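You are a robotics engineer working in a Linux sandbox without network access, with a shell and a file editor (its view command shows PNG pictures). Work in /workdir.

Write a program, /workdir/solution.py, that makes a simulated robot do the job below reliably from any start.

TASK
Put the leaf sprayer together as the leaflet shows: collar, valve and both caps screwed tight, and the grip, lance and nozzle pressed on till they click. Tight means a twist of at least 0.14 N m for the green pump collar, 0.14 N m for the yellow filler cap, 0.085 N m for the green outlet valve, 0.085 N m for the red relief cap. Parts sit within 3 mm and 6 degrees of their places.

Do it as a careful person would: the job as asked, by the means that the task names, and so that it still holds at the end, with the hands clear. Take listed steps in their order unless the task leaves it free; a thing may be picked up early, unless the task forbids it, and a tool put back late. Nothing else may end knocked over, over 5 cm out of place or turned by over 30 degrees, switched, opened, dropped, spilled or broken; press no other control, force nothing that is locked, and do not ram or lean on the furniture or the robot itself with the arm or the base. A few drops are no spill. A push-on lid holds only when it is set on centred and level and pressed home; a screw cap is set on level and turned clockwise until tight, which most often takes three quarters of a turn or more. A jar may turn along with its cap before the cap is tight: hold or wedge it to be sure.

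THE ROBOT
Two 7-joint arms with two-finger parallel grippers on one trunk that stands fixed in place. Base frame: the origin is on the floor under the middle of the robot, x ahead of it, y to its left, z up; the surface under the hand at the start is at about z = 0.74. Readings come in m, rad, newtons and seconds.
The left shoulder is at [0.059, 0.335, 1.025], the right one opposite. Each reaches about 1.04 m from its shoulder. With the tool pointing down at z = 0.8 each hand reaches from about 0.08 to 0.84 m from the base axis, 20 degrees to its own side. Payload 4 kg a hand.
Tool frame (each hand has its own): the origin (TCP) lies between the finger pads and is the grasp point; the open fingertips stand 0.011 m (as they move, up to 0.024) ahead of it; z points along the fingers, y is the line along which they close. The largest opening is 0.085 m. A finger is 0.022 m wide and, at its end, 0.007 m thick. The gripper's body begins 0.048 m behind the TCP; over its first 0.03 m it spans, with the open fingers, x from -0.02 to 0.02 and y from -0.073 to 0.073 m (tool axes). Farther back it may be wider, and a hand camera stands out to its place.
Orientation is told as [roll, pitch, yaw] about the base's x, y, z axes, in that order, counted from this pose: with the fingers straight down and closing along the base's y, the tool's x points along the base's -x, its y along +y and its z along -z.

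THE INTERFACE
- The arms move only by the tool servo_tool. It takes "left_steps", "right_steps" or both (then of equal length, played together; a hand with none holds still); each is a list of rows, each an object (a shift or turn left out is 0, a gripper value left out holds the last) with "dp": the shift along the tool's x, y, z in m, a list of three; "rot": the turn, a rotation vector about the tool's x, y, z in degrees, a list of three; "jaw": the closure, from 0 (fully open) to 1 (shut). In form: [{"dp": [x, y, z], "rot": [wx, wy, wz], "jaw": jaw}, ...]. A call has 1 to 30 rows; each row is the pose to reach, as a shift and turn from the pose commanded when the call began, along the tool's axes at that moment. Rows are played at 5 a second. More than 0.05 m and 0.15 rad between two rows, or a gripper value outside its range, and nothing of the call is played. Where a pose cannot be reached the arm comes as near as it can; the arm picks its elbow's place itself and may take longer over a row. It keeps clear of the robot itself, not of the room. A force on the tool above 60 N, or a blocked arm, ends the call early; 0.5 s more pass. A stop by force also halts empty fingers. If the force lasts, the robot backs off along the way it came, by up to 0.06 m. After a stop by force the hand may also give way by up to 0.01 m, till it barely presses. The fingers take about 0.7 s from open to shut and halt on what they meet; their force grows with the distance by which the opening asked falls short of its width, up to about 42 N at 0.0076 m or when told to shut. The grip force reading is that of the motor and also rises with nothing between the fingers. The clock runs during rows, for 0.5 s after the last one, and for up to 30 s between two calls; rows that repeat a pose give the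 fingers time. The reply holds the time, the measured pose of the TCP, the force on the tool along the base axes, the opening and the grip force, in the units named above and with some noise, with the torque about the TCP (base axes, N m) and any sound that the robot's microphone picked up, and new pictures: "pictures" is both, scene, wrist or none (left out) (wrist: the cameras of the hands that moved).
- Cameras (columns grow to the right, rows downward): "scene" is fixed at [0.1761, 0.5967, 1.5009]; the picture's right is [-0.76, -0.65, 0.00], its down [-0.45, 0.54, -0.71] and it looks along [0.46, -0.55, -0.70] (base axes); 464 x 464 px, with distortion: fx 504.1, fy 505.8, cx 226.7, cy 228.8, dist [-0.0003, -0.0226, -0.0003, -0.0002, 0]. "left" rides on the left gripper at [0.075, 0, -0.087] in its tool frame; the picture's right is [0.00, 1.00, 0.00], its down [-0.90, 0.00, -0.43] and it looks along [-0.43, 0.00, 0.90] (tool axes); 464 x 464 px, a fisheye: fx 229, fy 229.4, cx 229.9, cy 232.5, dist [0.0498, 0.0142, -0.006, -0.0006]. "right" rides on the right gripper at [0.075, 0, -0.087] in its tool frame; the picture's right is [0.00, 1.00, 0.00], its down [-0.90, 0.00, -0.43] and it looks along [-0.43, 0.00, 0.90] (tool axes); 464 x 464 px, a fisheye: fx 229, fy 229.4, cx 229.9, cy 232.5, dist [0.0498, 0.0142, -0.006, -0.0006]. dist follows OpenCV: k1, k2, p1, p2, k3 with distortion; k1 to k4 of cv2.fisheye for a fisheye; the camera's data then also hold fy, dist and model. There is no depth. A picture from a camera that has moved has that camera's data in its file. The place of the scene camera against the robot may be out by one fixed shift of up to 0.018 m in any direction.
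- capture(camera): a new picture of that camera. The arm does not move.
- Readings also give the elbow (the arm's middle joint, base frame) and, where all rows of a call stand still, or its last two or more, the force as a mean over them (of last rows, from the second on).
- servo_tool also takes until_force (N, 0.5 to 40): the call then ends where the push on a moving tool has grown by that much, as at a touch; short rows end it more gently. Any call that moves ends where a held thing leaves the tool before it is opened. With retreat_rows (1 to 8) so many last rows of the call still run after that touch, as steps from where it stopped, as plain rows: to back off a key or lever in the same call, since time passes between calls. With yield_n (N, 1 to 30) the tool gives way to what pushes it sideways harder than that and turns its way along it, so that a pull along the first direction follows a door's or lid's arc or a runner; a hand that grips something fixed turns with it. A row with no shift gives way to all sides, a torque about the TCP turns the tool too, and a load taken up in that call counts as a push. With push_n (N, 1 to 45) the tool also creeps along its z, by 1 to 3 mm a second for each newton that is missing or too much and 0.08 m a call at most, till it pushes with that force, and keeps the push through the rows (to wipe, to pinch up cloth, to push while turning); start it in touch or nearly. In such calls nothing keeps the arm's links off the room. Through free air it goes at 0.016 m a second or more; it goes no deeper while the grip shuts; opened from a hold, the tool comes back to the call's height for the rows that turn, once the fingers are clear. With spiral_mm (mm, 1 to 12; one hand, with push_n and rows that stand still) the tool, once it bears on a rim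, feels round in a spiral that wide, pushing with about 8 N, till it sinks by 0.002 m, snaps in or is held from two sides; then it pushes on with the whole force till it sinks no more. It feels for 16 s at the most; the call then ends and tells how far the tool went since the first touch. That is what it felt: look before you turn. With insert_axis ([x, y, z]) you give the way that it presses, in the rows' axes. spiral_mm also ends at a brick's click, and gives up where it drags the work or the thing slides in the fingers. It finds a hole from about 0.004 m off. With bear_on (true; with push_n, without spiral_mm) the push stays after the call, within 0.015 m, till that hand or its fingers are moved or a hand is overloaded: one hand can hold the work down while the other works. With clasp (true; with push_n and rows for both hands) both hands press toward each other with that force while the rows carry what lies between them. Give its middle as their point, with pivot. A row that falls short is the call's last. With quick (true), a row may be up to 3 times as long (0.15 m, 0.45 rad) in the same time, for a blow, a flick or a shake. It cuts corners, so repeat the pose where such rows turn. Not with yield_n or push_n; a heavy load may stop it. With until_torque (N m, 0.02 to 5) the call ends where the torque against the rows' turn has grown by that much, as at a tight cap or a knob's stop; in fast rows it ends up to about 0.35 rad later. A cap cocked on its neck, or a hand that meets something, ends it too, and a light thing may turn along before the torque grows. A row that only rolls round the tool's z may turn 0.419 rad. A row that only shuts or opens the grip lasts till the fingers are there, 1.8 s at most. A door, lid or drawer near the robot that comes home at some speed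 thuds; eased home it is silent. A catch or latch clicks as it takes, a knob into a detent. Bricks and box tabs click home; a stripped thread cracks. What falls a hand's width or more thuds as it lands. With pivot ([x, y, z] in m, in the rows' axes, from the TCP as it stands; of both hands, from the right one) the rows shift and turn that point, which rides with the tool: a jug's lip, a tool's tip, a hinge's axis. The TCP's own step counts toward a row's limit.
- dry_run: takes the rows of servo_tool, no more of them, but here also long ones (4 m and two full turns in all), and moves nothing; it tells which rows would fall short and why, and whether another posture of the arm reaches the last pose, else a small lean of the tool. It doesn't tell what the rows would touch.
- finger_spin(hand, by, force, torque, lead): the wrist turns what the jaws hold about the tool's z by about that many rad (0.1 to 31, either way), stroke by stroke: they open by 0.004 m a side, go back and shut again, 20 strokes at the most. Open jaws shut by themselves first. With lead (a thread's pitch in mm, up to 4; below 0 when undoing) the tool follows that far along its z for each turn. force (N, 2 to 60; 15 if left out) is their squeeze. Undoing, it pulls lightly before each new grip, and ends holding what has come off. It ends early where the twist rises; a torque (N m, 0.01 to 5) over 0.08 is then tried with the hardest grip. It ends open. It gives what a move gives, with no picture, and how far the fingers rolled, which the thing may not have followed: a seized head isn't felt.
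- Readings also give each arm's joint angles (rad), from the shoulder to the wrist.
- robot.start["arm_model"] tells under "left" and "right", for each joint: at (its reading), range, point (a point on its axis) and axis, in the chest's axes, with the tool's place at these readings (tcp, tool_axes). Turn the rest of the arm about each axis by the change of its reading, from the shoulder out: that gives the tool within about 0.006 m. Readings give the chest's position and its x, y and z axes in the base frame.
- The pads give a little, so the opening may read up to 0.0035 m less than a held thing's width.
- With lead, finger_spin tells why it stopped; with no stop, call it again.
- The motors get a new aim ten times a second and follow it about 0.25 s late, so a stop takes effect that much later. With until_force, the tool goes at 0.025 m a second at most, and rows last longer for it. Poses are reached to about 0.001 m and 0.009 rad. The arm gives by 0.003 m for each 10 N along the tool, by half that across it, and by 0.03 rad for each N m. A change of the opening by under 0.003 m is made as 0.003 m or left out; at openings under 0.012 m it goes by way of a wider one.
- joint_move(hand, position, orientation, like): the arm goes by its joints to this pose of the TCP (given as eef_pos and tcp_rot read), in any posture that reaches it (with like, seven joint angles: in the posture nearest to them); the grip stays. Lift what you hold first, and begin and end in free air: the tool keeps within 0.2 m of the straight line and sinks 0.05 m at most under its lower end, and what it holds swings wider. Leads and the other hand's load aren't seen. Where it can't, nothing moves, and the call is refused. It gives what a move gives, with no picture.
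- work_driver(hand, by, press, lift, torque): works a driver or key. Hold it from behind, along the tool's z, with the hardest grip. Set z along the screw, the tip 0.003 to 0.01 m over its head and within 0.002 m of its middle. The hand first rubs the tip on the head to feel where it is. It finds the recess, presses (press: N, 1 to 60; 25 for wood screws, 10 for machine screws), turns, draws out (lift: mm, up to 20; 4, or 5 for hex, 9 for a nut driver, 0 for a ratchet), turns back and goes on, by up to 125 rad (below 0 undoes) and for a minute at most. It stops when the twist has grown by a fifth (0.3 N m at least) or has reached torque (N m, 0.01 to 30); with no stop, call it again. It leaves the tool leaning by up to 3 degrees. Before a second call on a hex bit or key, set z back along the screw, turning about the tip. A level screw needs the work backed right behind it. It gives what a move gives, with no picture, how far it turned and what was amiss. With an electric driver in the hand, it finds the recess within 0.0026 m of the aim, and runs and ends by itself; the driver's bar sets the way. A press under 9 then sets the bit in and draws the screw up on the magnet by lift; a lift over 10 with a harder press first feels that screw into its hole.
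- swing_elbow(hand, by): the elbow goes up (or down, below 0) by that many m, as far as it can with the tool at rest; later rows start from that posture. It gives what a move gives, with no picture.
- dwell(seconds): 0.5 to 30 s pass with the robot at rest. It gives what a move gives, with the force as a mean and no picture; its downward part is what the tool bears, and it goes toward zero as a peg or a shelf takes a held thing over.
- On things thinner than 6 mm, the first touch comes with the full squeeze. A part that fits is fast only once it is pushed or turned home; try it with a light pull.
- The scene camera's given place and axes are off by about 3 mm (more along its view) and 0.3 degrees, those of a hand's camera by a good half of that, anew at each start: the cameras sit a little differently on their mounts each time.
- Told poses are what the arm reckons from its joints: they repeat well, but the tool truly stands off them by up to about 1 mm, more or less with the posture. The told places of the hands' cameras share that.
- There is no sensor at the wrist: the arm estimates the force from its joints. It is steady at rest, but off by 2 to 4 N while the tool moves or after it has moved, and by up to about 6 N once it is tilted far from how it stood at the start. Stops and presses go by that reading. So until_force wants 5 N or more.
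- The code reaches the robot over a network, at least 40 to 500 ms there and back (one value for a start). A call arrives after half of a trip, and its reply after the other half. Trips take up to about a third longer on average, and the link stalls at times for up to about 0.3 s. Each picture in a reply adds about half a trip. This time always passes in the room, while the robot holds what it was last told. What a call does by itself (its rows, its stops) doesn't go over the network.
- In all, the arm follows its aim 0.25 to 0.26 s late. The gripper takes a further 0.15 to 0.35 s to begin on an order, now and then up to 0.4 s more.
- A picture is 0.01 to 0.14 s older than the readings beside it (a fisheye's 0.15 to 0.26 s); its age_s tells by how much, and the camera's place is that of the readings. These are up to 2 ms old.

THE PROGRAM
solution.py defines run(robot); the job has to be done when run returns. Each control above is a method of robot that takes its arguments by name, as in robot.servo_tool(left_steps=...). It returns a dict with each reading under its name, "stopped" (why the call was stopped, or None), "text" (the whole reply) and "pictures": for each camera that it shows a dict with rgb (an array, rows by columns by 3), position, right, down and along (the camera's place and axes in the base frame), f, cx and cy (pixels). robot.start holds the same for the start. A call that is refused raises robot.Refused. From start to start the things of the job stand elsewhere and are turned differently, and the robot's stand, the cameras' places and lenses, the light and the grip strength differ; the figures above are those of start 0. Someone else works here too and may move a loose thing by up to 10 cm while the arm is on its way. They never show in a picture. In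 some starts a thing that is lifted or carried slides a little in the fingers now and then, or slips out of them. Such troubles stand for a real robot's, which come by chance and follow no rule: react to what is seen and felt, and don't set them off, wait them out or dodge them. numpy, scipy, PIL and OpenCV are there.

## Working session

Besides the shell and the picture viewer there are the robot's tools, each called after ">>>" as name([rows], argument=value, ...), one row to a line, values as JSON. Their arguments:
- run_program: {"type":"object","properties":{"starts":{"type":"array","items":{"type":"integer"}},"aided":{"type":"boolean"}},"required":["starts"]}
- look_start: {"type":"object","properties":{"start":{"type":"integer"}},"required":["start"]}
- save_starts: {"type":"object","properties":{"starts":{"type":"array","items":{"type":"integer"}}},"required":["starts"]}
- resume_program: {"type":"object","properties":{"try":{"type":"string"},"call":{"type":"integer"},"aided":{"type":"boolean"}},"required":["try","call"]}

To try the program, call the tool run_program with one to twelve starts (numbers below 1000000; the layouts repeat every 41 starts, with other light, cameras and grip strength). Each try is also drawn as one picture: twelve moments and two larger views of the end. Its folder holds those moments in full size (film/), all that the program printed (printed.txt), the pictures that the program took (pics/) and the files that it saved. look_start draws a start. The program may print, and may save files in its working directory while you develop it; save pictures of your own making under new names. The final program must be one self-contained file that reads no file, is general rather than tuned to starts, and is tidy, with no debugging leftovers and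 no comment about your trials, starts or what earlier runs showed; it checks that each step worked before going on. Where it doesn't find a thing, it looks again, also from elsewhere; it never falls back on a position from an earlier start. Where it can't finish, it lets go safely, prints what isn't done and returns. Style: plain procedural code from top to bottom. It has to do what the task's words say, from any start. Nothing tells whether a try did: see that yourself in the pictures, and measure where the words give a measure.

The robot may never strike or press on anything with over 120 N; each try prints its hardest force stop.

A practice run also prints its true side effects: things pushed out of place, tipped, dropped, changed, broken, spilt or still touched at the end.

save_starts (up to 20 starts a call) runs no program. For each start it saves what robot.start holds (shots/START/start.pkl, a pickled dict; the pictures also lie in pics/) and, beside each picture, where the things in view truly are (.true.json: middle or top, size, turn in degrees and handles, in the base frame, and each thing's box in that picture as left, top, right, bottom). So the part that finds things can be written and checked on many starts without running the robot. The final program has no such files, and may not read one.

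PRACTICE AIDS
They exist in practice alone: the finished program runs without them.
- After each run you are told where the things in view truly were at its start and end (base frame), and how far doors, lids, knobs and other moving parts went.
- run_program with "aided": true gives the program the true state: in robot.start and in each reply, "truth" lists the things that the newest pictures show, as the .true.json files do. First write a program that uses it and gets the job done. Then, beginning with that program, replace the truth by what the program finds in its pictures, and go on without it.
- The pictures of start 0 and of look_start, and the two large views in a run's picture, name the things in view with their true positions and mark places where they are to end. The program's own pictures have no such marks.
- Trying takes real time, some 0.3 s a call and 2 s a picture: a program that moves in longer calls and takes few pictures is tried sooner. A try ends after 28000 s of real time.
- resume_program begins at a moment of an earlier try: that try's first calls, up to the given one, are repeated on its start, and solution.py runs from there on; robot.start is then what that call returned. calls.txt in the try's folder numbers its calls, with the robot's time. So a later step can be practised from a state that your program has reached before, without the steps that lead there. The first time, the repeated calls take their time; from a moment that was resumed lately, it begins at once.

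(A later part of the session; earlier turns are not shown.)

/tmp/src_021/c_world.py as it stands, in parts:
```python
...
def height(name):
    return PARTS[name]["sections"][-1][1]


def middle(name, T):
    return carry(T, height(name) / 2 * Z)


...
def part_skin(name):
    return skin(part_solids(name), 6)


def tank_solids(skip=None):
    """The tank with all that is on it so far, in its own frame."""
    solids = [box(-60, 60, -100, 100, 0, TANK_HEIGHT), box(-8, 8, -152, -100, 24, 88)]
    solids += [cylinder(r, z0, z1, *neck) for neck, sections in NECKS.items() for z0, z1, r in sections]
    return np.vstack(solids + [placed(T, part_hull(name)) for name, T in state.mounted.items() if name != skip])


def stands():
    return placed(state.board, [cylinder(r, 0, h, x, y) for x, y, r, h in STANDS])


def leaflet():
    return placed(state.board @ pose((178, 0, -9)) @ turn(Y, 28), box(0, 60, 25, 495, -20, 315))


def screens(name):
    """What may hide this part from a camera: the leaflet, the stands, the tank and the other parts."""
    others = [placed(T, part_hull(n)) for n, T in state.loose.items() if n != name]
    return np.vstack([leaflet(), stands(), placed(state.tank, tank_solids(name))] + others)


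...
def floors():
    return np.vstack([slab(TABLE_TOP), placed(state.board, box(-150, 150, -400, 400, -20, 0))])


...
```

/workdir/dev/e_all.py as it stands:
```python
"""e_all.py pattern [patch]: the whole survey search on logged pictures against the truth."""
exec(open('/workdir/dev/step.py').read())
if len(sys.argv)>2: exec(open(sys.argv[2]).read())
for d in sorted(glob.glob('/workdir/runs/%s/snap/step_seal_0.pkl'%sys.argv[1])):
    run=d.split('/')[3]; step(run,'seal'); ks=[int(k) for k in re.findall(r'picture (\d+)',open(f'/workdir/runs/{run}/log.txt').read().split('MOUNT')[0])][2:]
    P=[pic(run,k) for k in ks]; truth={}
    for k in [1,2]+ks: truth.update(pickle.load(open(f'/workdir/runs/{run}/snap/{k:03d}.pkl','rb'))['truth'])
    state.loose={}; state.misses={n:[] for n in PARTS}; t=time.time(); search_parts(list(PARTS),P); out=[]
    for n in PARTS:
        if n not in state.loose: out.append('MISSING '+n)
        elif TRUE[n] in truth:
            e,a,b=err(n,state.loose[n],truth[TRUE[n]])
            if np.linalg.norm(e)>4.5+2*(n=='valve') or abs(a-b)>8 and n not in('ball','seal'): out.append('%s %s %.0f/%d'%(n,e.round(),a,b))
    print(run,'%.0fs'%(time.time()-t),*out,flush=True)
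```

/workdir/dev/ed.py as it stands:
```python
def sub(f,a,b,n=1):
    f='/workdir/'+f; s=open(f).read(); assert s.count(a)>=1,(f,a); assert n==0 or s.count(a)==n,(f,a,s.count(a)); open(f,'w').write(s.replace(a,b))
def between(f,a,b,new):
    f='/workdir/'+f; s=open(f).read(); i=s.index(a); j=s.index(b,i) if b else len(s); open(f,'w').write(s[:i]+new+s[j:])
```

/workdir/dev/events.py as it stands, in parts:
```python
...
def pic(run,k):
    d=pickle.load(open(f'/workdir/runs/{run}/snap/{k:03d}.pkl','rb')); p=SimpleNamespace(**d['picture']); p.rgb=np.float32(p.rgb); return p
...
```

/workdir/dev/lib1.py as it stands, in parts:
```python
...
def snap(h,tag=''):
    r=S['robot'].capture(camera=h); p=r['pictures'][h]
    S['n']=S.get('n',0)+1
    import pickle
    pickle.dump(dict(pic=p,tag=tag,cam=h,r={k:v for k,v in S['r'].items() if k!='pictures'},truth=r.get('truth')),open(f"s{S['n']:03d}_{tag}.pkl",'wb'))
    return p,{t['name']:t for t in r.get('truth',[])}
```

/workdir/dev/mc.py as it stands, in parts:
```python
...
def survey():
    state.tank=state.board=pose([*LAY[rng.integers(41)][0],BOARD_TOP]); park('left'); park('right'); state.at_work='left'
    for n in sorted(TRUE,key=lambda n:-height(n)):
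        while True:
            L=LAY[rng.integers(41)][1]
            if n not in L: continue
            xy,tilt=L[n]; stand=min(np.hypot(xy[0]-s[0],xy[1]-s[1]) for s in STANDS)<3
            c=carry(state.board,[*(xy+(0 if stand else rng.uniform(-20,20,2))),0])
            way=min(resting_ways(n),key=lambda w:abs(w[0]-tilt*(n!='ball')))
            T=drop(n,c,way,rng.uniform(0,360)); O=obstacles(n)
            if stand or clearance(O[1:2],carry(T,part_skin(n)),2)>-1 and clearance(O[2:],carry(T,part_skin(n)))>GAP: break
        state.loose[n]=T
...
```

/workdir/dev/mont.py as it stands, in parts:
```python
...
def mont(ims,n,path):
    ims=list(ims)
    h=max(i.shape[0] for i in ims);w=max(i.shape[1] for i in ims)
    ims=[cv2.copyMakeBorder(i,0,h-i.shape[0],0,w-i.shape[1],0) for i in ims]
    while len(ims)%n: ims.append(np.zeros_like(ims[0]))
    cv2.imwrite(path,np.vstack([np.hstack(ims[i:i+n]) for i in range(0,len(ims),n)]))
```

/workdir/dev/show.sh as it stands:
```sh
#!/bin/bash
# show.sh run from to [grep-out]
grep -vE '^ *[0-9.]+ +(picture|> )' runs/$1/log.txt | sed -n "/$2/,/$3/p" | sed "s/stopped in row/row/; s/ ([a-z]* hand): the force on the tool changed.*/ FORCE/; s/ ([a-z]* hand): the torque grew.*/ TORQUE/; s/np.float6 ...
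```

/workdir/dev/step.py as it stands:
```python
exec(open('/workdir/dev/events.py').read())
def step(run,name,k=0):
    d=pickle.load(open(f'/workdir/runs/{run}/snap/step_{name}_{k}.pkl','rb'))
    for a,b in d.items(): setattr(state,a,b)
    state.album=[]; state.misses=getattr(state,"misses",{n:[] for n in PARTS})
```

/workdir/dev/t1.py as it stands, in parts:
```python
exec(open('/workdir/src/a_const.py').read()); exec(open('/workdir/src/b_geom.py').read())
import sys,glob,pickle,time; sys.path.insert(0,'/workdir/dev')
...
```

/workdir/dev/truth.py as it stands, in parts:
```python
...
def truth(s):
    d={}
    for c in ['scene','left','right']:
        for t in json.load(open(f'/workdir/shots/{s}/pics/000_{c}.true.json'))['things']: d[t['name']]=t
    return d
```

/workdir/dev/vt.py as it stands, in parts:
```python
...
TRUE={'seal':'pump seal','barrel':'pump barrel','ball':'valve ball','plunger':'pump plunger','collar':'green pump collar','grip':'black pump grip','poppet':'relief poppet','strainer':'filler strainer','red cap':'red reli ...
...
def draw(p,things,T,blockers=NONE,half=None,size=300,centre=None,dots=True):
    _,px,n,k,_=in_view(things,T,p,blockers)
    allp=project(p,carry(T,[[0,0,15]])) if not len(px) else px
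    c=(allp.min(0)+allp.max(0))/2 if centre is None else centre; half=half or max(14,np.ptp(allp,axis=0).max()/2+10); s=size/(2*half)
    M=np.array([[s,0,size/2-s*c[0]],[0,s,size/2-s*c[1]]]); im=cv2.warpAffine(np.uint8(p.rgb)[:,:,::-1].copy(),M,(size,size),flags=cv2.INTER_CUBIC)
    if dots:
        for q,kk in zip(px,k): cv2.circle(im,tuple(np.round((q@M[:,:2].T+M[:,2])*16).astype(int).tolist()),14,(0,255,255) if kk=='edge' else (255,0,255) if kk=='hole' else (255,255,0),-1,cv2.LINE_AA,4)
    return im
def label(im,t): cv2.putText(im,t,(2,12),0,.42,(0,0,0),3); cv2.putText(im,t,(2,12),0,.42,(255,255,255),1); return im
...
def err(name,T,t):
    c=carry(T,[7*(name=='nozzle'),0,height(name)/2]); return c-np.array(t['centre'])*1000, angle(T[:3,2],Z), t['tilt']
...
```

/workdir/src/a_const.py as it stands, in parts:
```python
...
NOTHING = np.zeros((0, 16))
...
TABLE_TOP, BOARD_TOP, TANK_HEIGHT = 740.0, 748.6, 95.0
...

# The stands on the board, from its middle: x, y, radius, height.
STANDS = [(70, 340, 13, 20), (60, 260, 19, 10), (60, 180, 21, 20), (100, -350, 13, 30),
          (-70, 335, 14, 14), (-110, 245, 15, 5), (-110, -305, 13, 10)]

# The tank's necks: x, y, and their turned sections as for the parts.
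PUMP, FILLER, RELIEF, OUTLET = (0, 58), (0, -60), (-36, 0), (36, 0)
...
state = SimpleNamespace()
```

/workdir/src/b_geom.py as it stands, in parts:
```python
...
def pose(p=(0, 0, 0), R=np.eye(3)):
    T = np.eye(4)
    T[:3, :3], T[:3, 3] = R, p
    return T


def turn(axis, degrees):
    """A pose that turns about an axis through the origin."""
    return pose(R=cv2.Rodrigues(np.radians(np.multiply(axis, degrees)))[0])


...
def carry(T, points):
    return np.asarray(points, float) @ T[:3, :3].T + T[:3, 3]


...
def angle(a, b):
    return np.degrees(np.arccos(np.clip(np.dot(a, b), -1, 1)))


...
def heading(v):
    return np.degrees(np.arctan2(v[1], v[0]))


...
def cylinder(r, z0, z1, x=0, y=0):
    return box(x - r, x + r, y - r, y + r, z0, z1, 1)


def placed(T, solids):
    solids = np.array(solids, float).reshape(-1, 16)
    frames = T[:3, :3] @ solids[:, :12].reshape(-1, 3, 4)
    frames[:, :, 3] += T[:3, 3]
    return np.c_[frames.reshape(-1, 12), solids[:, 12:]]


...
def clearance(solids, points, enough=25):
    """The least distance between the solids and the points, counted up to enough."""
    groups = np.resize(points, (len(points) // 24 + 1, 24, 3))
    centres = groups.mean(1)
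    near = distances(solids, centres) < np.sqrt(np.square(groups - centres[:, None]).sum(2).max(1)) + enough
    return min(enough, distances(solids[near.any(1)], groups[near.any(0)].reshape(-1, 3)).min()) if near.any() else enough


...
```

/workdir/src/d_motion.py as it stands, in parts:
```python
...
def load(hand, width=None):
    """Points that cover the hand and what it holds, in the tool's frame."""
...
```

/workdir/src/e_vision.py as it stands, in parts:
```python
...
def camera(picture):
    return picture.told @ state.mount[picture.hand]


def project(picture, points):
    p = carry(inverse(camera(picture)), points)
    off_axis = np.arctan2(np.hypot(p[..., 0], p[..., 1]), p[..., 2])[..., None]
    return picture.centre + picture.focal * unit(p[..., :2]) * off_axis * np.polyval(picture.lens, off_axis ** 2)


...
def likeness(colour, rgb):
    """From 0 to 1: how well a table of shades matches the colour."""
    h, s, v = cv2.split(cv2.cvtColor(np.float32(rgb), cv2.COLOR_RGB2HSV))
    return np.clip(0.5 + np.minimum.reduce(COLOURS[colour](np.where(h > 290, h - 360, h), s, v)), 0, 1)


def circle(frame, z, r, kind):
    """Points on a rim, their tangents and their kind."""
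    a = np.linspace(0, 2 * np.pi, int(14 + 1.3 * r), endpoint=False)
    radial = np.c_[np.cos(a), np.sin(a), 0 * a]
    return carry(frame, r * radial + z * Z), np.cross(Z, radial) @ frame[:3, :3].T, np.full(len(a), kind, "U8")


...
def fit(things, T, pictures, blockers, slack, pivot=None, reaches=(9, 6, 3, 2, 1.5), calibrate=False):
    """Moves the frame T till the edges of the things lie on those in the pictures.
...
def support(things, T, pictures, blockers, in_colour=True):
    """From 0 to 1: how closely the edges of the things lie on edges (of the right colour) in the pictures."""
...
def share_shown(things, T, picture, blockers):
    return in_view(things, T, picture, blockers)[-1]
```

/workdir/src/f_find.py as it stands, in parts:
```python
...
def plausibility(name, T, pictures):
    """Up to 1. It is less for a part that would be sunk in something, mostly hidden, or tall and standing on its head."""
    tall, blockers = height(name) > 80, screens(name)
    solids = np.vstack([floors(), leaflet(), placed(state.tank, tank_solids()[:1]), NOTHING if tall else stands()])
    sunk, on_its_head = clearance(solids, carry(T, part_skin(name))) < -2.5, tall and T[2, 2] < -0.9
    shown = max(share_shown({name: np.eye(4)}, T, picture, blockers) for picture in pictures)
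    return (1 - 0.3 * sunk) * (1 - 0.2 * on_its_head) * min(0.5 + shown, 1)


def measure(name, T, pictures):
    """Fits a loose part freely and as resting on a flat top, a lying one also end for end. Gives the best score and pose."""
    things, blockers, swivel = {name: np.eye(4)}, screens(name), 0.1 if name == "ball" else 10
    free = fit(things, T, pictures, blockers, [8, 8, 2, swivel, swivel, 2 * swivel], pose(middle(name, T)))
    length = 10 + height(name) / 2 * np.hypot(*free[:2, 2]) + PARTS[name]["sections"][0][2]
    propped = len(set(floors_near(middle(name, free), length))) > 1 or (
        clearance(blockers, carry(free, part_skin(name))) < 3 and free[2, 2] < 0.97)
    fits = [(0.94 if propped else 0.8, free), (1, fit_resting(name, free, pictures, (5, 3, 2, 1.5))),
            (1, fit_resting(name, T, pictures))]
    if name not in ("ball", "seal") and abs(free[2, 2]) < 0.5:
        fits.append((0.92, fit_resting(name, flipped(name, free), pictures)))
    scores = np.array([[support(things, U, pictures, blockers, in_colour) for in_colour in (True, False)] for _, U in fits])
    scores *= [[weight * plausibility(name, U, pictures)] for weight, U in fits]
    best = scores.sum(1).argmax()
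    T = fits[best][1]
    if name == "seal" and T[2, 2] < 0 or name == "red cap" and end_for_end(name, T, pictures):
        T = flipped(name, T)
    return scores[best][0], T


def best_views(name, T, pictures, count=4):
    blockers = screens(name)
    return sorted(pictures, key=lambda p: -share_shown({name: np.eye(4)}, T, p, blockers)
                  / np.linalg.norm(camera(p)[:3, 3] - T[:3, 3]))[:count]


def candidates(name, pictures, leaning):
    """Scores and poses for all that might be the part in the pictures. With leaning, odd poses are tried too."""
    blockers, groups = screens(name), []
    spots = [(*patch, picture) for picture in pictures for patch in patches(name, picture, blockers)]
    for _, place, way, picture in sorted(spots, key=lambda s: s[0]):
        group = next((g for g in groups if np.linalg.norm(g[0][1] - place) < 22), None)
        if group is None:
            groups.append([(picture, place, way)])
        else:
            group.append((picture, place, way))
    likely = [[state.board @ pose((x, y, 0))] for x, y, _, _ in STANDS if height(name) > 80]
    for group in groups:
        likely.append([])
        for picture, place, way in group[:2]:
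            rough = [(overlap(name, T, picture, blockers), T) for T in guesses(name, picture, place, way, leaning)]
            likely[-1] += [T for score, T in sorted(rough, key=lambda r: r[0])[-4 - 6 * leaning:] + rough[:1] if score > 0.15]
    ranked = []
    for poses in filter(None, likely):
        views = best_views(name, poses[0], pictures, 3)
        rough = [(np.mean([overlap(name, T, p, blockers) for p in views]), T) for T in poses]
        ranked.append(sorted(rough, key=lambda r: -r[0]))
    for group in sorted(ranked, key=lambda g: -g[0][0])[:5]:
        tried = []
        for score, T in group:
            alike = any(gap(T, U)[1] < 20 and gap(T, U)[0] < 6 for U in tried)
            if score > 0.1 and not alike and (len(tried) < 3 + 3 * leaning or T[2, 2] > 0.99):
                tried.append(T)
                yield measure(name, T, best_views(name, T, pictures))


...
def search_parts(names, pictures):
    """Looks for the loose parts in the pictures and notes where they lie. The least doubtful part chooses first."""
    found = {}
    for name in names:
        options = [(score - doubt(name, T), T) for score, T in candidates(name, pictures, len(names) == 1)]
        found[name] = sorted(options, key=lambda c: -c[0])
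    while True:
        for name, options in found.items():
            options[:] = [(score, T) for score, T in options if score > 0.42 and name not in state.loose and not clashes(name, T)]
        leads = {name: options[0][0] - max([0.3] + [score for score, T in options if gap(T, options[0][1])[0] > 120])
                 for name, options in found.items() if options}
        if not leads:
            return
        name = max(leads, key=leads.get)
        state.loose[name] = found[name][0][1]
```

```bash
cd /workdir && sed -i 's/candidates(name, pictures, len(names) == 1)\]/candidates(name, pictures, len(names) == 1 < len(pictures))]/' src/f_find.py && cat > /tmp/q.py <<'EOF'
exec(open('/workdir/dev/step.py').read())
run='021_start21'; n='poppet'; ims=[]
for ks in ((65,68),(68,71),(65,66),(80,81),(87,88,89)):
    p=snap(run,ks[-1]); state.loose.pop(n,None); P=[pic(run,k) for k in ks]; t=dict(centre=[.504,.105,.753],tilt=46)
    C=sorted(candidates(n,P,True),key=lambda c:-c[0])
    print(ks,[('%.2f'%s,(middle(n,T)-[504,105,753]).round().tolist(),int(angle(T[:3,2],Z)),round(plausibility(n,T,P),2)) for s,T in C[:3]])
    if ks[0] in(68,80,87):
        for p in P[:2]:
            T=C[0][1] if ks[0]!=87 else pose((504,105,739)); c=project(p,middle(n,T)); ims.append(draw(p,{n:np.eye(4)},T,NOTHING,size=250,half=35,centre=c))
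            l=likeness('brass',p.rgb/state.white[p.hand]); x,y=int(c[0]),int(c[1]); ims.append(cv2.cvtColor(cv2.resize(np.uint8(255*np.pad(l,35)[y:y+70,x:x+70]),(250,250)),cv2.COLOR_GRAY2BGR))
mont(ims,4,'/tmp/m.png')
EOF
python /tmp/q.py
```

```text
(65, 68) [('0.68', [3.0, 2.0, 12.0], 156, np.float64(1.0)), ('0.67', [3.0, 2.0, 12.0], 157, np.float64(1.0)), ('0.58', [-0.0, -0.0, -2.0], 42, np.float64(0.7))]
(68, 71) [('0.66', [6.0, -0.0, 10.0], 179, np.float64(1.0)), ('0.66', [6.0, -0.0, 10.0], 179, np.float64(1.0)), ('0.66', [1.0, 1.0, 9.0], 39, np.float64(1.0))]
(65, 66) [('0.48', [-1.0, -1.0, 4.0], 78, np.float64(1.0)), ('0.48', [4.0, -5.0, 11.0], 142, np.float64(1.0)), ('0.46', [9.0, -1.0, 5.0], 89, np.float64(1.0))]
(80, 81) [('0.47', [213.0, 98.0, 12.0], 139, np.float64(0.7)), ('0.46', [213.0, 100.0, 11.0], 141, np.float64(0.7)), ('0.43', [211.0, 99.0, 11.0], 142, np.float64(0.7))]
(87, 88, 89) [('0.46', [257.0, -494.0, 11.0], 151, np.float64(0.7)), ('0.44', [257.0, -493.0, 12.0], 151, np.float64(0.7)), ('0.43', [256.0, -493.0, 11.0], 152, np.float64(0.7))]Traceback (most recent call last):
  File "/tmp/q.py", line 10, in <module>
    l=likeness('brass',p.rgb/state.white[p.hand]); x,y=int(c[0]),int(c[1]); ims.append(cv2.cvtColor(cv2.resize(np.uint8(255*np.pad(l,35)[y:y+70,x:x+70]),(250,250)),cv2.COLOR_GRAY2BGR))
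                                                                                                    ~~~~~~~~~~^^^^^^^^^^^^^^^^^^^^^^^^^^^^^^^^^^^^^^^^^^^^^^^^^^^^^
cv2.error: OpenCV(4.12.0) /io/opencv/modules/imgproc/src/resize.cpp:4208: error: (-215:Assertion failed) !ssize.empty() in function 'resize'
```

View /tmp/m.png

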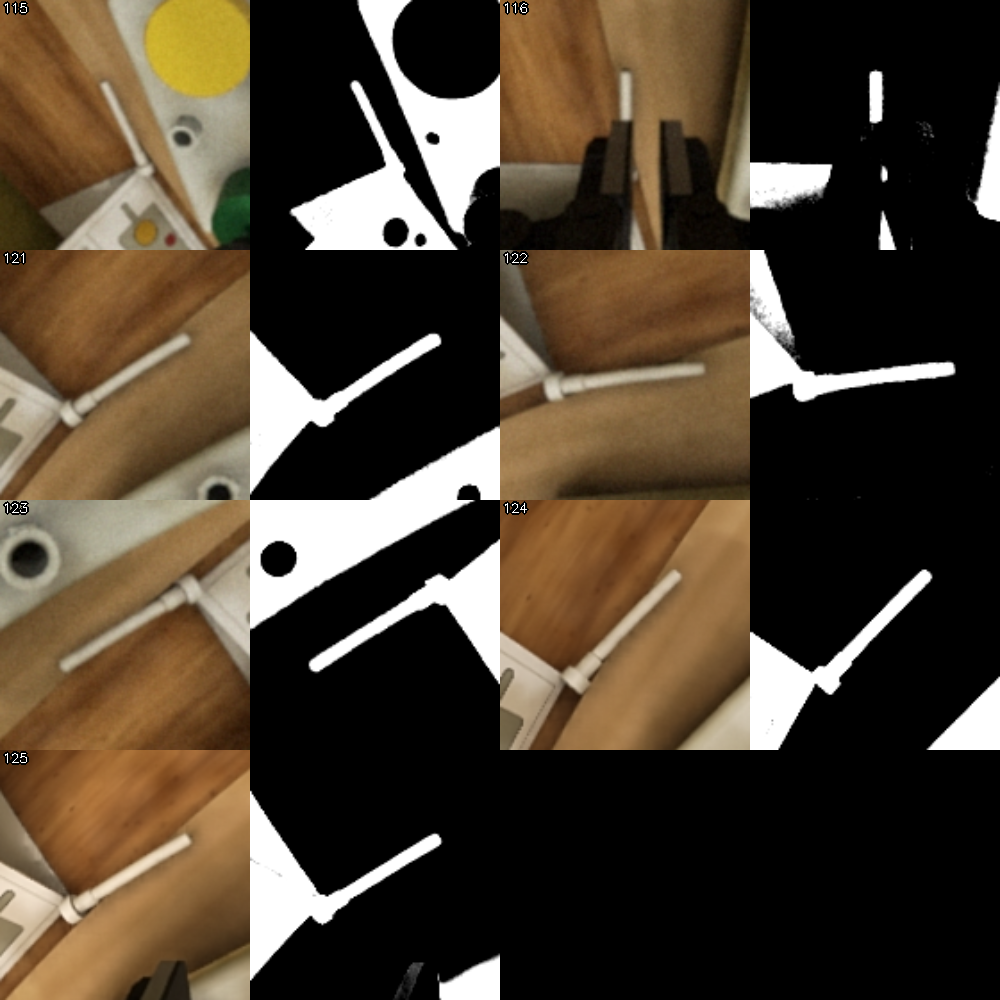

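```bash
cd /workdir && cat > /tmp/e1.py <<'EOF'
exec(open('/workdir/dev/ed.py').read())
sub('src/f_find.py','part_skin(name))) < -2.5, tall','part_skin(name))) < -4.5, tall')
sub('src/f_find.py','(1 - 0.3 * sunk)','(1 - 0.4 * sunk)')
sub('src/c_world.py','cylinder(r, 0, h, x, y) for','cylinder(r, -8, h, x, y) for')
EOF
python /tmp/e1.py; sed -i '/if ks\[0\] in/,$d' /tmp/q.py; python /tmp/q.py | sed 's/np.float64//g'; export OMP_NUM_THREADS=1 OPENBLAS_NUM_THREADS=1; (timeout 500 python dev/e_all.py '021_*' > /tmp/x/all21.txt 2>&1 &  timeout 500 python dev/e_all.py '020_start[13]*' > /tmp/x/all20.txt 2>&1; wait); cat /tmp/x/all21.txt /tmp/x/all20.txt | tr '\n' ';'
```

```text
(65, 68) [('0.83', [-0.0, -0.0, -2.0], 42, (1.0)), ('0.82', [-0.0, -0.0, -2.0], 41, (1.0)), ('0.68', [3.0, 2.0, 12.0], 156, (1.0))]
(68, 71) [('0.66', [6.0, -0.0, 10.0], 179, (1.0)), ('0.66', [6.0, -0.0, 10.0], 179, (1.0)), ('0.66', [1.0, 1.0, 9.0], 39, (1.0))]
(65, 66) [('0.64', [-0.0, -1.0, -2.0], 43, (1.0)), ('0.48', [4.0, -5.0, 11.0], 142, (1.0)), ('0.47', [4.0, -1.0, -2.0], 14, (1.0))]
(80, 81) [('0.40', [213.0, 98.0, 12.0], 139, (0.6)), ('0.39', [213.0, 100.0, 11.0], 141, (0.6)), ('0.37', [211.0, 99.0, 11.0], 142, (0.6))]
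(87, 88, 89) [('0.39', [257.0, -494.0, 12.0], 150, (0.6)), ('0.38', [257.0, -493.0, 12.0], 151, (0.6)), ('0.36', [256.0, -493.0, 11.0], 152, (0.6))]
021_start11 48s;021_start14 48s;021_start16 44s;021_start21 54s;021_start23 50s;021_start24 46s poppet [-2.  0.  1.] 165/0;021_start25 47s;021_start27 51s;021_start28 48s nozzle [15.  0. -0.] 0/0;021_start4 57s;020_start13 48s grip [2. 1. 2.] 32/4;020_start15 55s;020_start17 47s;020_start3 51s;020_start32 46s;020_start34 40s;020_start36 56s;
```

```bash
cd /workdir && grep -hE "look_closely" runs/021_start24/log.txt runs/021_start25/log.txt | grep -B0 -E "tilt [0-9]+/(7|8|9|10)[0-9]" | cut -c1-110 | sed 's/  */ /g' | tail -22; grep -B3 -A3 "fingers missed the lance" runs/021_start16/log.txt | head -0; dev/show.sh 021_start16 'DEV DROP lance' 'missed the lance' | grep -E "look_cl|plan_move|w [0-9]" | tail -8 | cut -c1-140; python - <<'EOF'
import glob,re,collections
W=collections.defaultdict(list)
for f in glob.glob('/workdir/runs/02[01]_*/log.txt'):
    L=open(f).read().split('\n'); w=None
    for i,l in enumerate(L):
        m=re.search(r'plan_move \w+ slant \d+ lean \d+ w (\d+)',l)
        if m: w=int(m[1])
        if '=== MOUNT' in l: n=l.split('MOUNT ')[1].split(' call')[0]
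        if re.search(r'> (insert|set_down)',l): W[n].append(round(float(re.search(r' w ([\d.]+)',L[i-2])[1])-w,1))
for n,v in W.items(): print(n,min(v),max(v),len(v),end='; ')
EOF
```

```text
 482.6 look_closely True sup 0.69 err [-0.5 -0.5 0.9] tilt 83/83 cpu 0.1
 512.6 look_closely True sup 0.52 err [-0.8 -0.8 -0.1] tilt 83/83 cpu 0.1
 519.4 look_closely True sup 0.83 err [-0. -1.8 -0.1] tilt 83/83 cpu 0.2
--
 902.5 look_closely True sup 0.66 err [-0.4 3.7 0.7] tilt 95/95 cpu 0.3
--
1142.0 look_closely True sup 0.59 err [-4.3 -2.9 0.9] tilt 90/74 cpu 0.1
1148.6 look_closely True sup 0.52 err [1.6 2.7 0.9] tilt 90/74 cpu 0.2
1158.5 look_closely True sup 0.75 err [0.4 1.7 0. ] tilt 72/74 cpu 0.2
1172.3 look_closely True sup 0.86 err [-1.6 -0.1 -0. ] tilt 72/74 cpu 0.3
--
 710.9 look_closely True sup 0.73 err [-0.4 1.6 -0.1] tilt 87/87 cpu 0.2
 755.5 look_closely True sup 0.75 err [-0.9 1. 0.2] tilt 87/87 cpu 0.2
 795.2 look_closely True sup 0.61 err [ 3. -0.7 0.4] tilt 93/94 cpu 0.2
 830.2 look_closely True sup 0.62 err [-2.3 -0.5 -0.9] tilt 95/94 cpu 0.2
--
1040.5 look_closely True sup 0.65 err [-3.6 -0.8 0.5] tilt 90/74 cpu 0.1
1065.8 look_closely True sup 0.65 err [1.2 1.1 0.9] tilt 90/74 cpu 0.1
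1071.8 look_closely True sup 0.71 err [-0.6 -0.3 0. ] tilt 72/74 cpu 0.1
1082.2 look_closely True sup 0.64 err [-0.8 -0.7 0. ] tilt 72/74 cpu 0.2
1111.8 look_closely True sup 0.75 err [ 0.4 0.4 -0. ] tilt 90/90 yaw 88/89 cpu 0.2
1123.9 look_closely True sup 0.73 err [0.7 0.6 0.2] tilt 90/90 yaw 89/89 cpu 0.3
 932.2 plan_move None cpu 3.1
 932.2 plan_move left slant 15 lean 90 w 16+16 BOLD
 944.3 #462 l 14 p [115.3 95.7 73.9] sl 15 yaw -144.8 F [-1.2 1.4 -0.8] Tz -0.11 w 32.0 
 944.3 look_closely True sup 0.52 err [-0.1 -1.2 -0.7] tilt 91/92
 947.7 #464 l 10 uf7 p [122.1 103.7 29.7] sl 15 yaw -144.8 F [-0.5 1.2 -0.5] Tz -0.06 w 32.0 
 949.2 #465 l 1 p [121.8 104. 29.3] sl 15 yaw -144.8 F [-0.9 0.8 0.6] Tz -0.03 w 0.0 STOP row 1 (left hand): the held thing left the tool; t
 950.7 #466 l 1 p [121.8 104.2 29.3] sl 15 yaw -144.8 F [-0.9 -0.2 -0.5] Tz 0.01 w 32.0 
 952.3 #467 l 4 p [115.1 93.7 72.8] sl 15 yaw -144.8 F [-0.4 1.3 -1. ] Tz -0.04 w 32.0 
seal -0.4 0.1 27; barrel -1.2 0.2 23; ball -3.3 -0.1 25; plunger -0.1 0.1 26; collar -1.2 0.1 25; grip -0.9 0.1 24; poppet -0.6 -0.1 22; strainer -0.9 0.0 30; red cap -1.2 0.1 22; yellow cap -1.1 -0.1 22; dip tube -1.4 -0.1 25; valve -1.2 1.1 24; lance -1.3 0.0 23; filter -1.3 0.1 24; nozzle -1.0 0.0 21; 
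```

```bash
cd /workdir && cat > /tmp/q.py <<'EOF'
exec(open('/workdir/dev/step.py').read())
ims=[]
for run,n in (('021_start28','nozzle'),('021_start24','poppet'),('020_start13','grip')):
    step(run,'seal'); ks=[int(k) for k in re.findall(r'picture (\d+)',open(f'/workdir/runs/{run}/log.txt').read().split('MOUNT')[0])][2:]
    P=[pic(run,k) for k in ks]; truth={}
    for k in [1,2]+ks: truth.update(pickle.load(open(f'/workdir/runs/{run}/snap/{k:03d}.pkl','rb'))['truth'])
    print(n,'in run',err(n,state.loose[n],truth[TRUE[n]]),heading(state.loose[n][:3,0])); state.loose={}
    C=sorted(candidates(n,P,False),key=lambda c:-c[0])
    for s,T in C[:4]: print('  %.2f'%s,err(n,T,truth[TRUE[n]]),'%.0f'%heading(T[:3,0]),truth[TRUE[n]]['yaw'])
    T=C[0][1]
    for p in best_views(n,T,P,4):
        c=project(p,middle(n,T)); ims.append(draw(p,{n:np.eye(4)},T,screens(n),size=250,half=35,centre=c))
mont(ims,4,'/tmp/m.png')
EOF
python /tmp/q.py | sed 's/np.float64//g'
```

```text
nozzle in run (array([15. ,  0.4, -0.4]), (0.006365766139059938), 0) -1.3688881638640604
  0.56 (array([15. ,  0.4, -0.4]), (0.006365766139059938), 0) -1 -90.0
  0.55 (array([ 5.7,  7. , -0.4]), (0.005471732058462621), 0) 111 -90.0
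  0.54 (array([ 8.9,  7.5, -0.4]), (0.00619517525296685), 0) 84 -90.0
  0.40 (array([ 9.8, -5.2, -0.4]), (179.99725232784942), 0) -78 -90.0
poppet in run (array([ 0.2,  1.3, -0.4]), (0.0023093696513856116), 0) -0.5007760537367966
  0.48 (array([-1.5,  0.1,  1.4]), (165.4349349117238), 0) 178 -166.0
  0.47 (array([-1.6,  0.6,  2.2]), (167.5978773868241), 0) 179 -166.0
  0.40 (array([ 0.2,  1.3, -0.4]), (0.0023093696513856116), 0) -1 -166.0
  0.34 (array([169.7,  90.7,  -0.4]), (0.00037393726269450723), 0) -0 -166.0
grip in run (array([-0.7,  4. ,  0.9]), (53.10405452018777), 4) -55.56826592463553
  0.64 (array([1.9, 1. , 1.9]), (32.20870039036608), 4) -144 53.0
  0.61 (array([ 2.7, -0. ,  1.8]), (33.241597409516324), 4) -166 53.0
  0.58 (array([ 0.8, -0.9,  1.5]), (4.457426475550495), 4) 5 53.0
  0.58 (array([ 0.8, -0.9,  1.5]), (4.566867160928459), 4) 5 53.0
```

View /tmp/m.png

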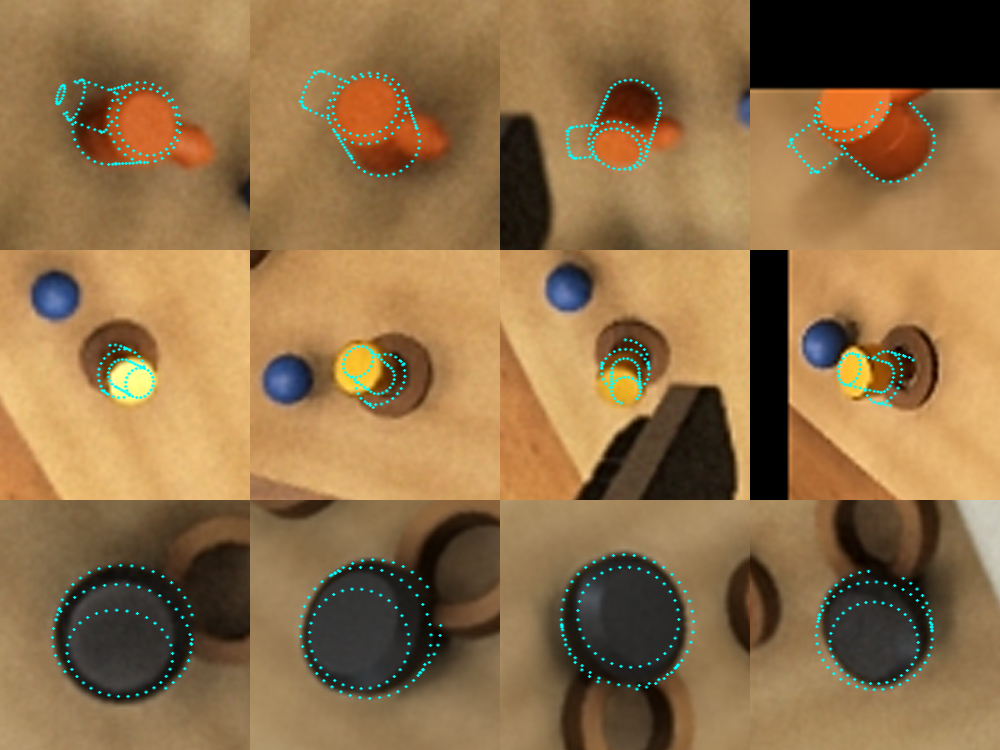

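```bash
cd /workdir && cat > /tmp/q.py <<'EOF'
exec(open('/workdir/dev/step.py').read())
import json
ims=[]
for run in ('021_start24','021_start28','020_start13','021_start11'):
    step(run,'seal'); ks=[int(k) for k in re.findall(r'picture (\d+)',open(f'/workdir/runs/{run}/log.txt').read().split('MOUNT')[0])][2:]
    P=[pic(run,k) for k in ks]
    for side in (1,-1):
        G=np.stack(np.meshgrid(np.arange(170,-170,-1.),np.arange(420,120,-1.)*1,0),-1)[:,:,0]; G=G.transpose(1,0,2)*[1,side,1]
        c=carry(state.board,(-60,side*290,0)); p=min(P,key=lambda p:np.linalg.norm(camera(p)[:2,3]-c[:2]))
        im=np.uint8(cv2.remap(p.rgb,np.float32(project(p,carry(state.board,G+[0,0,3]))),None,cv2.INTER_LINEAR))[:,:,::-1].copy()
        for x,y,r,h in STANDS:
            if y*side>0: cv2.circle(im,(int(420-abs(y)),int(170-x)),r,(255,255,0),1)
        ims.append(label(im,run[4:]))
mont(ims,4,'/tmp/m.png')
EOF
python /tmp/q.py; cat > /tmp/q2.py <<'EOF'
import sys; sys.argv=sys.argv[:1]
exec(open('/workdir/dev/sim.py').read())
for n in range(41):
    t=TR.truth(n); k=np.array(t['sprayer tank']['centre'][:2])*1000+[0,25.5]
    for a,b in TRUE.items():
        if b in t and a not in('plunger','lance','dip tube'):
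            xy=np.array(t[b]['centre'][:2])*1000-k
            for s in STANDS:
                if np.hypot(*(xy-s[:2]))<s[2]+6: print(n,a,xy.round(),s,round(t[b]['centre'][2]*1000-BOARD_TOP-height(a)/2,1),t[b]['tilt'],end=' | ')
EOF
python /tmp/q2.py
```

```text
4 barrel [ 60. 180.] (60, 180, 21, 20) 0.4 0 | 6 barrel [ 60. 180.] (60, 180, 21, 20) 0.4 0 | 23 filter [-117. -320.] (-110, -305, 13, 10) -0.1 0 | 24 poppet [-100.  250.] (-110, 245, 15, 5) 0.4 0 | 40 poppet [-122.  242.] (-110, 245, 15, 5) 0.4 0 | 
```

View /tmp/m.png

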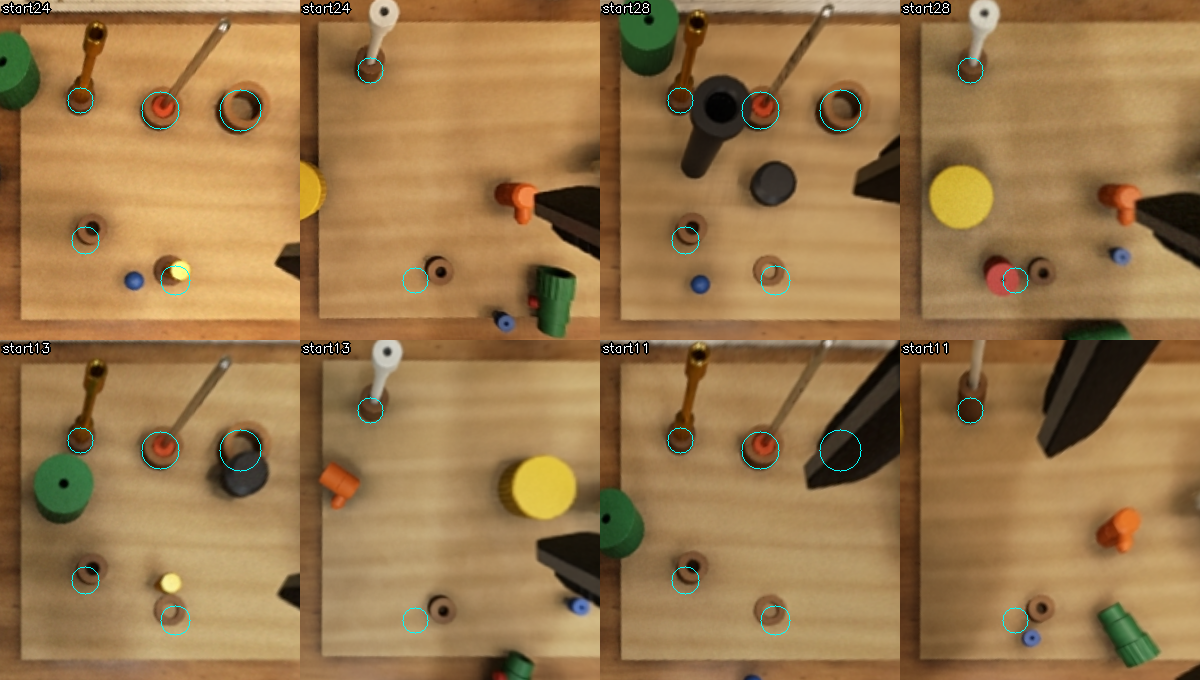

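```bash
cd /workdir && cat > /tmp/e1.py <<'EOF'
exec(open('/workdir/dev/ed.py').read())
between('src/a_const.py','# The stands on the board','# The tank\'s necks','''# The stands that the board has for some of the parts, from its middle: x, y, radius, height.
STANDS = {"barrel": (60, 180, 21, 20), "plunger": (60, 260, 19, 10), "grip": (-60, 330, 14, 14), "poppet": (-100, 250, 15, 5),
          "dip tube": (100, -350, 13, 30), "lance": (70, 340, 13, 20), "filter": (-100, -280, 13, 10)}

''')
sub('src/c_world.py','''def stands():
    return placed(state.board, [cylinder(r, -8, h, x, y) for x, y, r, h in STANDS])''','''def stands(skip=None):
    return placed(state.board, [cylinder(r, -8, h, x, y) for name, (x, y, r, h) in STANDS.items() if name != skip])''')
f='src/f_find.py'
between(f,'''    tall, blockers = height(name) > 80''','''    return (1 - 0.4''','''    solids, blockers = np.vstack([floors(), leaflet(), placed(state.tank, tank_solids()[:1]), stands(name)]), screens(name)
    sunk, on_its_head = clearance(solids, carry(T, part_skin(name))) < -4.5, height(name) > 80 and T[2, 2] < -0.9
    shown = max(share_shown({name: np.eye(4)}, T, picture, blockers) for picture in pictures)
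''')
sub(f,'''    likely = [[state.board @ pose((x, y, 0))] for x, y, _, _ in STANDS if height(name) > 80]''','''    likely = [[state.board @ pose((*STANDS[name][:2], 0))]] if name in STANDS else []''')
sub(f,'''    free = fit(things, T, pictures, blockers, [8, 8, 2, swivel, swivel, 2 * swivel], pose(middle(name, T)))
''','''    slack = [8, 8, 2, swivel, swivel, 2 * swivel]
    free = fit(things, T, pictures, blockers, slack, pose(middle(name, T)))
    if name == "nozzle":
        turned = [fit(things, free @ turn(Z, by), pictures, blockers, slack, pose(middle(name, T))) for by in range(40, 360, 40)]
        free = max([free] + turned, key=lambda U: support(things, U, pictures, blockers))
''')
EOF
python /tmp/e1.py; sed -i 's/for s in STANDS)/for s in STANDS.values())/' dev/mc.py; for r in 019 020 021; do python dev/final.py "${r}_*" | grep -oE "nozyaw -?[0-9]+( nozzle \[[^]]*\] tilt [0-9]+)?" | tr '\n' ';'; done; echo; export OMP_NUM_THREADS=1 OPENBLAS_NUM_THREADS=1; (timeout 560 python dev/e_all.py '021_*' > /tmp/x/all21.txt 2>&1 &  timeout 560 python dev/e_all.py '019_start[0-3]*' > /tmp/x/all19.txt 2>&1; wait); cat /tmp/x/all21.txt /tmp/x/all19.txt | tr '\n' ';'
```

```text
nozyaw 1;nozyaw -1;nozyaw -1;nozyaw 1;nozyaw 1;nozyaw -1;nozyaw 2;nozyaw -5;nozyaw 1;nozyaw 1;nozyaw 2;nozyaw 0;nozyaw -3;nozyaw 0;nozyaw 0;nozyaw -1 nozzle [0.3, 0.8, 0.4] tilt 4;nozyaw 2;nozyaw -2;nozyaw -1;nozyaw 0;nozyaw -1;nozyaw 0;nozyaw 4 nozzle [0.8, -1.5, 0.4] tilt 1;nozyaw 1;nozyaw 1;nozyaw -1;nozyaw 0;nozyaw 0;nozyaw 1;
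021_start11 64s;021_start14 68s;021_start16 60s;021_start21 67s;021_start23 62s;021_start24 58s;021_start25 55s;021_start27 58s;021_start28 53s;019_start0 64s;019_start1 62s;019_start10 59s;019_start12 57s;019_start18 60s;019_start19 53s;019_start22 52s;019_start29 60s;019_start33 54s;
```

```bash
cd /workdir && for f in runs/0{19,20,21}_*/log.txt; do y=$(grep -oE "FINAL nozzle.*" $f | grep -oE "tilt.*"); [ -z "$y" ] && continue; echo "$(echo $f | cut -d/ -f2) $y | $(sed -n '/MOUNT nozzle/,/> press/p' $f | grep -E 'plan_move [lr]' | tail -1 | grep -oE 'slant.*lean [0-9]+') | $(sed -n '/MOUNT nozzle/,/> press/p' $f | grep -E 'look_in_hand' | tail -1 | grep -oE 'tilt [0-9/]+ yaw [-0-9/]+' | tr '\n' ' ') | $(sed -n '/MOUNT nozzle/,/> press/p' $f | grep -E 'track_tank' | tail -1 | grep -oE 'err .*\] [-0-9.]+' | sed 's/  */ /g')"; done
```

```text
019_start0 tilt 0 relyaw 1 | slant 8 lean 8 | tilt 0/1 yaw 162/-107 tilt 0/1 yaw 162/-107  | err [ 0.2 -0.6 -0.1] -0.1
019_start10 tilt 1 relyaw -1 | slant 34 lean 56 | tilt 0/0 yaw 157/-115 tilt 0/0 yaw 157/-115  | err [-1.2 0.3 0.1] 0.9
019_start12 tilt 1 relyaw -1 | slant 8 lean 8 | tilt 0/0 yaw 162/-109 tilt 0/0 yaw 161/-109  | err [1.1 0. 0.3] -0.8
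019_start18 tilt 1 relyaw 1 | slant 18 lean 80 | tilt 0/0 yaw 161/-108 tilt 0/0 yaw 161/-108  | err [-0.5 0.5 -0.2] -0.3
019_start19 tilt 0 relyaw 1 | slant 8 lean 8 | tilt 0/0 yaw 162/-107 tilt 0/0 yaw 162/-107  | err [ 0.8 0.4 -0.5] 0.0
019_start22 tilt 2 relyaw -1 | slant 22 lean 68 | tilt 0/3 yaw 162/-109 tilt 0/3 yaw 162/-109  | err [ 0.2 0.2 -0.1] -0.3
019_start29 tilt 1 relyaw 2 | slant 56 lean 34 | tilt 0/0 yaw 163/-105 tilt 0/0 yaw 163/-105  | err [ 0.3 0.3 -1.7] 0.1
019_start33 tilt 1 relyaw -5 | slant 10 lean 80 | tilt 0/0 yaw 150/-120 tilt 0/0 yaw 150/-120  | err [1.6 2.9 0.1] -4.5
019_start6 tilt 0 relyaw 1 | slant 22 lean 68 | tilt 0/0 yaw 163/-107 tilt 0/0 yaw 163/-107  | err [-1.5 -0.2 -0.1] 0.9
019_start7 tilt 1 relyaw 1 | slant 22 lean 68 | tilt 0/1 yaw 163/-107 tilt 0/1 yaw 163/-107  | err [ 0.4 0.3 -1. ] 0.5
020_start13 tilt 0 relyaw 2 | slant 45 lean 45 | tilt 0/0 yaw 161/-107 tilt 0/0 yaw 161/-107  | err [ 0.1 0.4 -0.4] -0.1
020_start17 tilt 0 relyaw 0 | slant 0 lean 90 | tilt 0/1 yaw 163/-107 tilt 0/1 yaw 163/-107  | err [-0. 0.7 -0.3] -0.4
020_start2 tilt 1 relyaw -3 | slant 10 lean 80 | tilt 0/1 yaw 166/-106 tilt 0/1 yaw 166/-106  | err [0.2 1. 0.2] -0.4
020_start20 tilt 1 relyaw 0 | slant 45 lean 45 | tilt 0/2 yaw 158/-112 tilt 0/2 yaw 159/-112  | err [-1.6 1.1 0.2] -0.1
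020_start26 tilt 1 relyaw 0 | slant 34 lean 56 | tilt 0/1 yaw 162/-108 tilt 0/1 yaw 162/-108  | err [-1.2 0.2 0.2] 0.1
020_start3 tilt 4 relyaw -1 | slant 45 lean 45 | tilt 0/5 yaw 161/-109 tilt 0/5 yaw 161/-109  | err [-1.3 -0.9 -0.2] 0.1
020_start32 tilt 0 relyaw 2 | slant 45 lean 45 | tilt 0/1 yaw 166/-102 tilt 0/1 yaw 166/-102  | err [-0.6 0.9 -0.1] 0.6
020_start34 tilt 2 relyaw -2 | slant 0 lean 90 | tilt 0/2 yaw 162/-111 tilt 0/2 yaw 162/-111  | err [-0.7 1.7 0.1] 0.4
020_start36 tilt 1 relyaw -1 | slant 15 lean 90 | tilt 0/1 yaw 161/-110 tilt 0/1 yaw 161/-110  | err [-1.3 1.1 1. ] -0.1
020_start5 tilt 1 relyaw 0 | slant 0 lean 90 | tilt 0/0 yaw 161/-108 tilt 0/0 yaw 161/-108  | err [-0.6 0.3 0.1] -0.0
020_start8 tilt 1 relyaw -1 | slant 19 lean 90 | tilt 0/1 yaw 163/-109 tilt 0/1 yaw 163/-109  | err [1.1 0.1 0.5] -0.1
021_start11 tilt 0 relyaw 0 | slant 8 lean 8 | tilt 0/0 yaw 161/-109 tilt 0/0 yaw 161/-109  | err [ 0.1 -0.1 -0.2] -0.5
021_start14 tilt 1 relyaw 4 | slant 15 lean 90 | tilt 0/0 yaw 161/-105 tilt 0/0 yaw 161/-105  | err [ 1. -0.5 0.3] -0.5
021_start16 tilt 1 relyaw 1 | slant 10 lean 80 | tilt 0/1 yaw 164/-105 tilt 0/1 yaw 164/-105  | err [-0.1 0.7 0.3] 0.1
021_start23 tilt 0 relyaw 1 | slant 0 lean 90 | tilt 0/0 yaw 163/-107 tilt 0/0 yaw 162/-107  | err [-0. -0.1 1.1] 0.6
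021_start24 tilt 0 relyaw -1 | slant 8 lean 8 | tilt 0/0 yaw 160/-110 tilt 0/0 yaw 160/-110  | err [ 0.9 -0.2 0.1] -0.8
021_start25 tilt 0 relyaw 0 | slant 0 lean 90 | tilt 0/1 yaw 165/-105 tilt 0/1 yaw 165/-105  | err [0.6 0.6 0.4] -0.4
021_start27 tilt 0 relyaw 0 | slant 0 lean 90 | tilt 0/0 yaw 158/-111 tilt 0/0 yaw 159/-111  | err [-0.6 -1. -1.1] -0.7
021_start4 tilt 1 relyaw 1 | slant 0 lean 90 | tilt 0/1 yaw 165/-105 tilt 0/1 yaw 165/-105  | err [-0.4 0.4 0.2] 0.4
```

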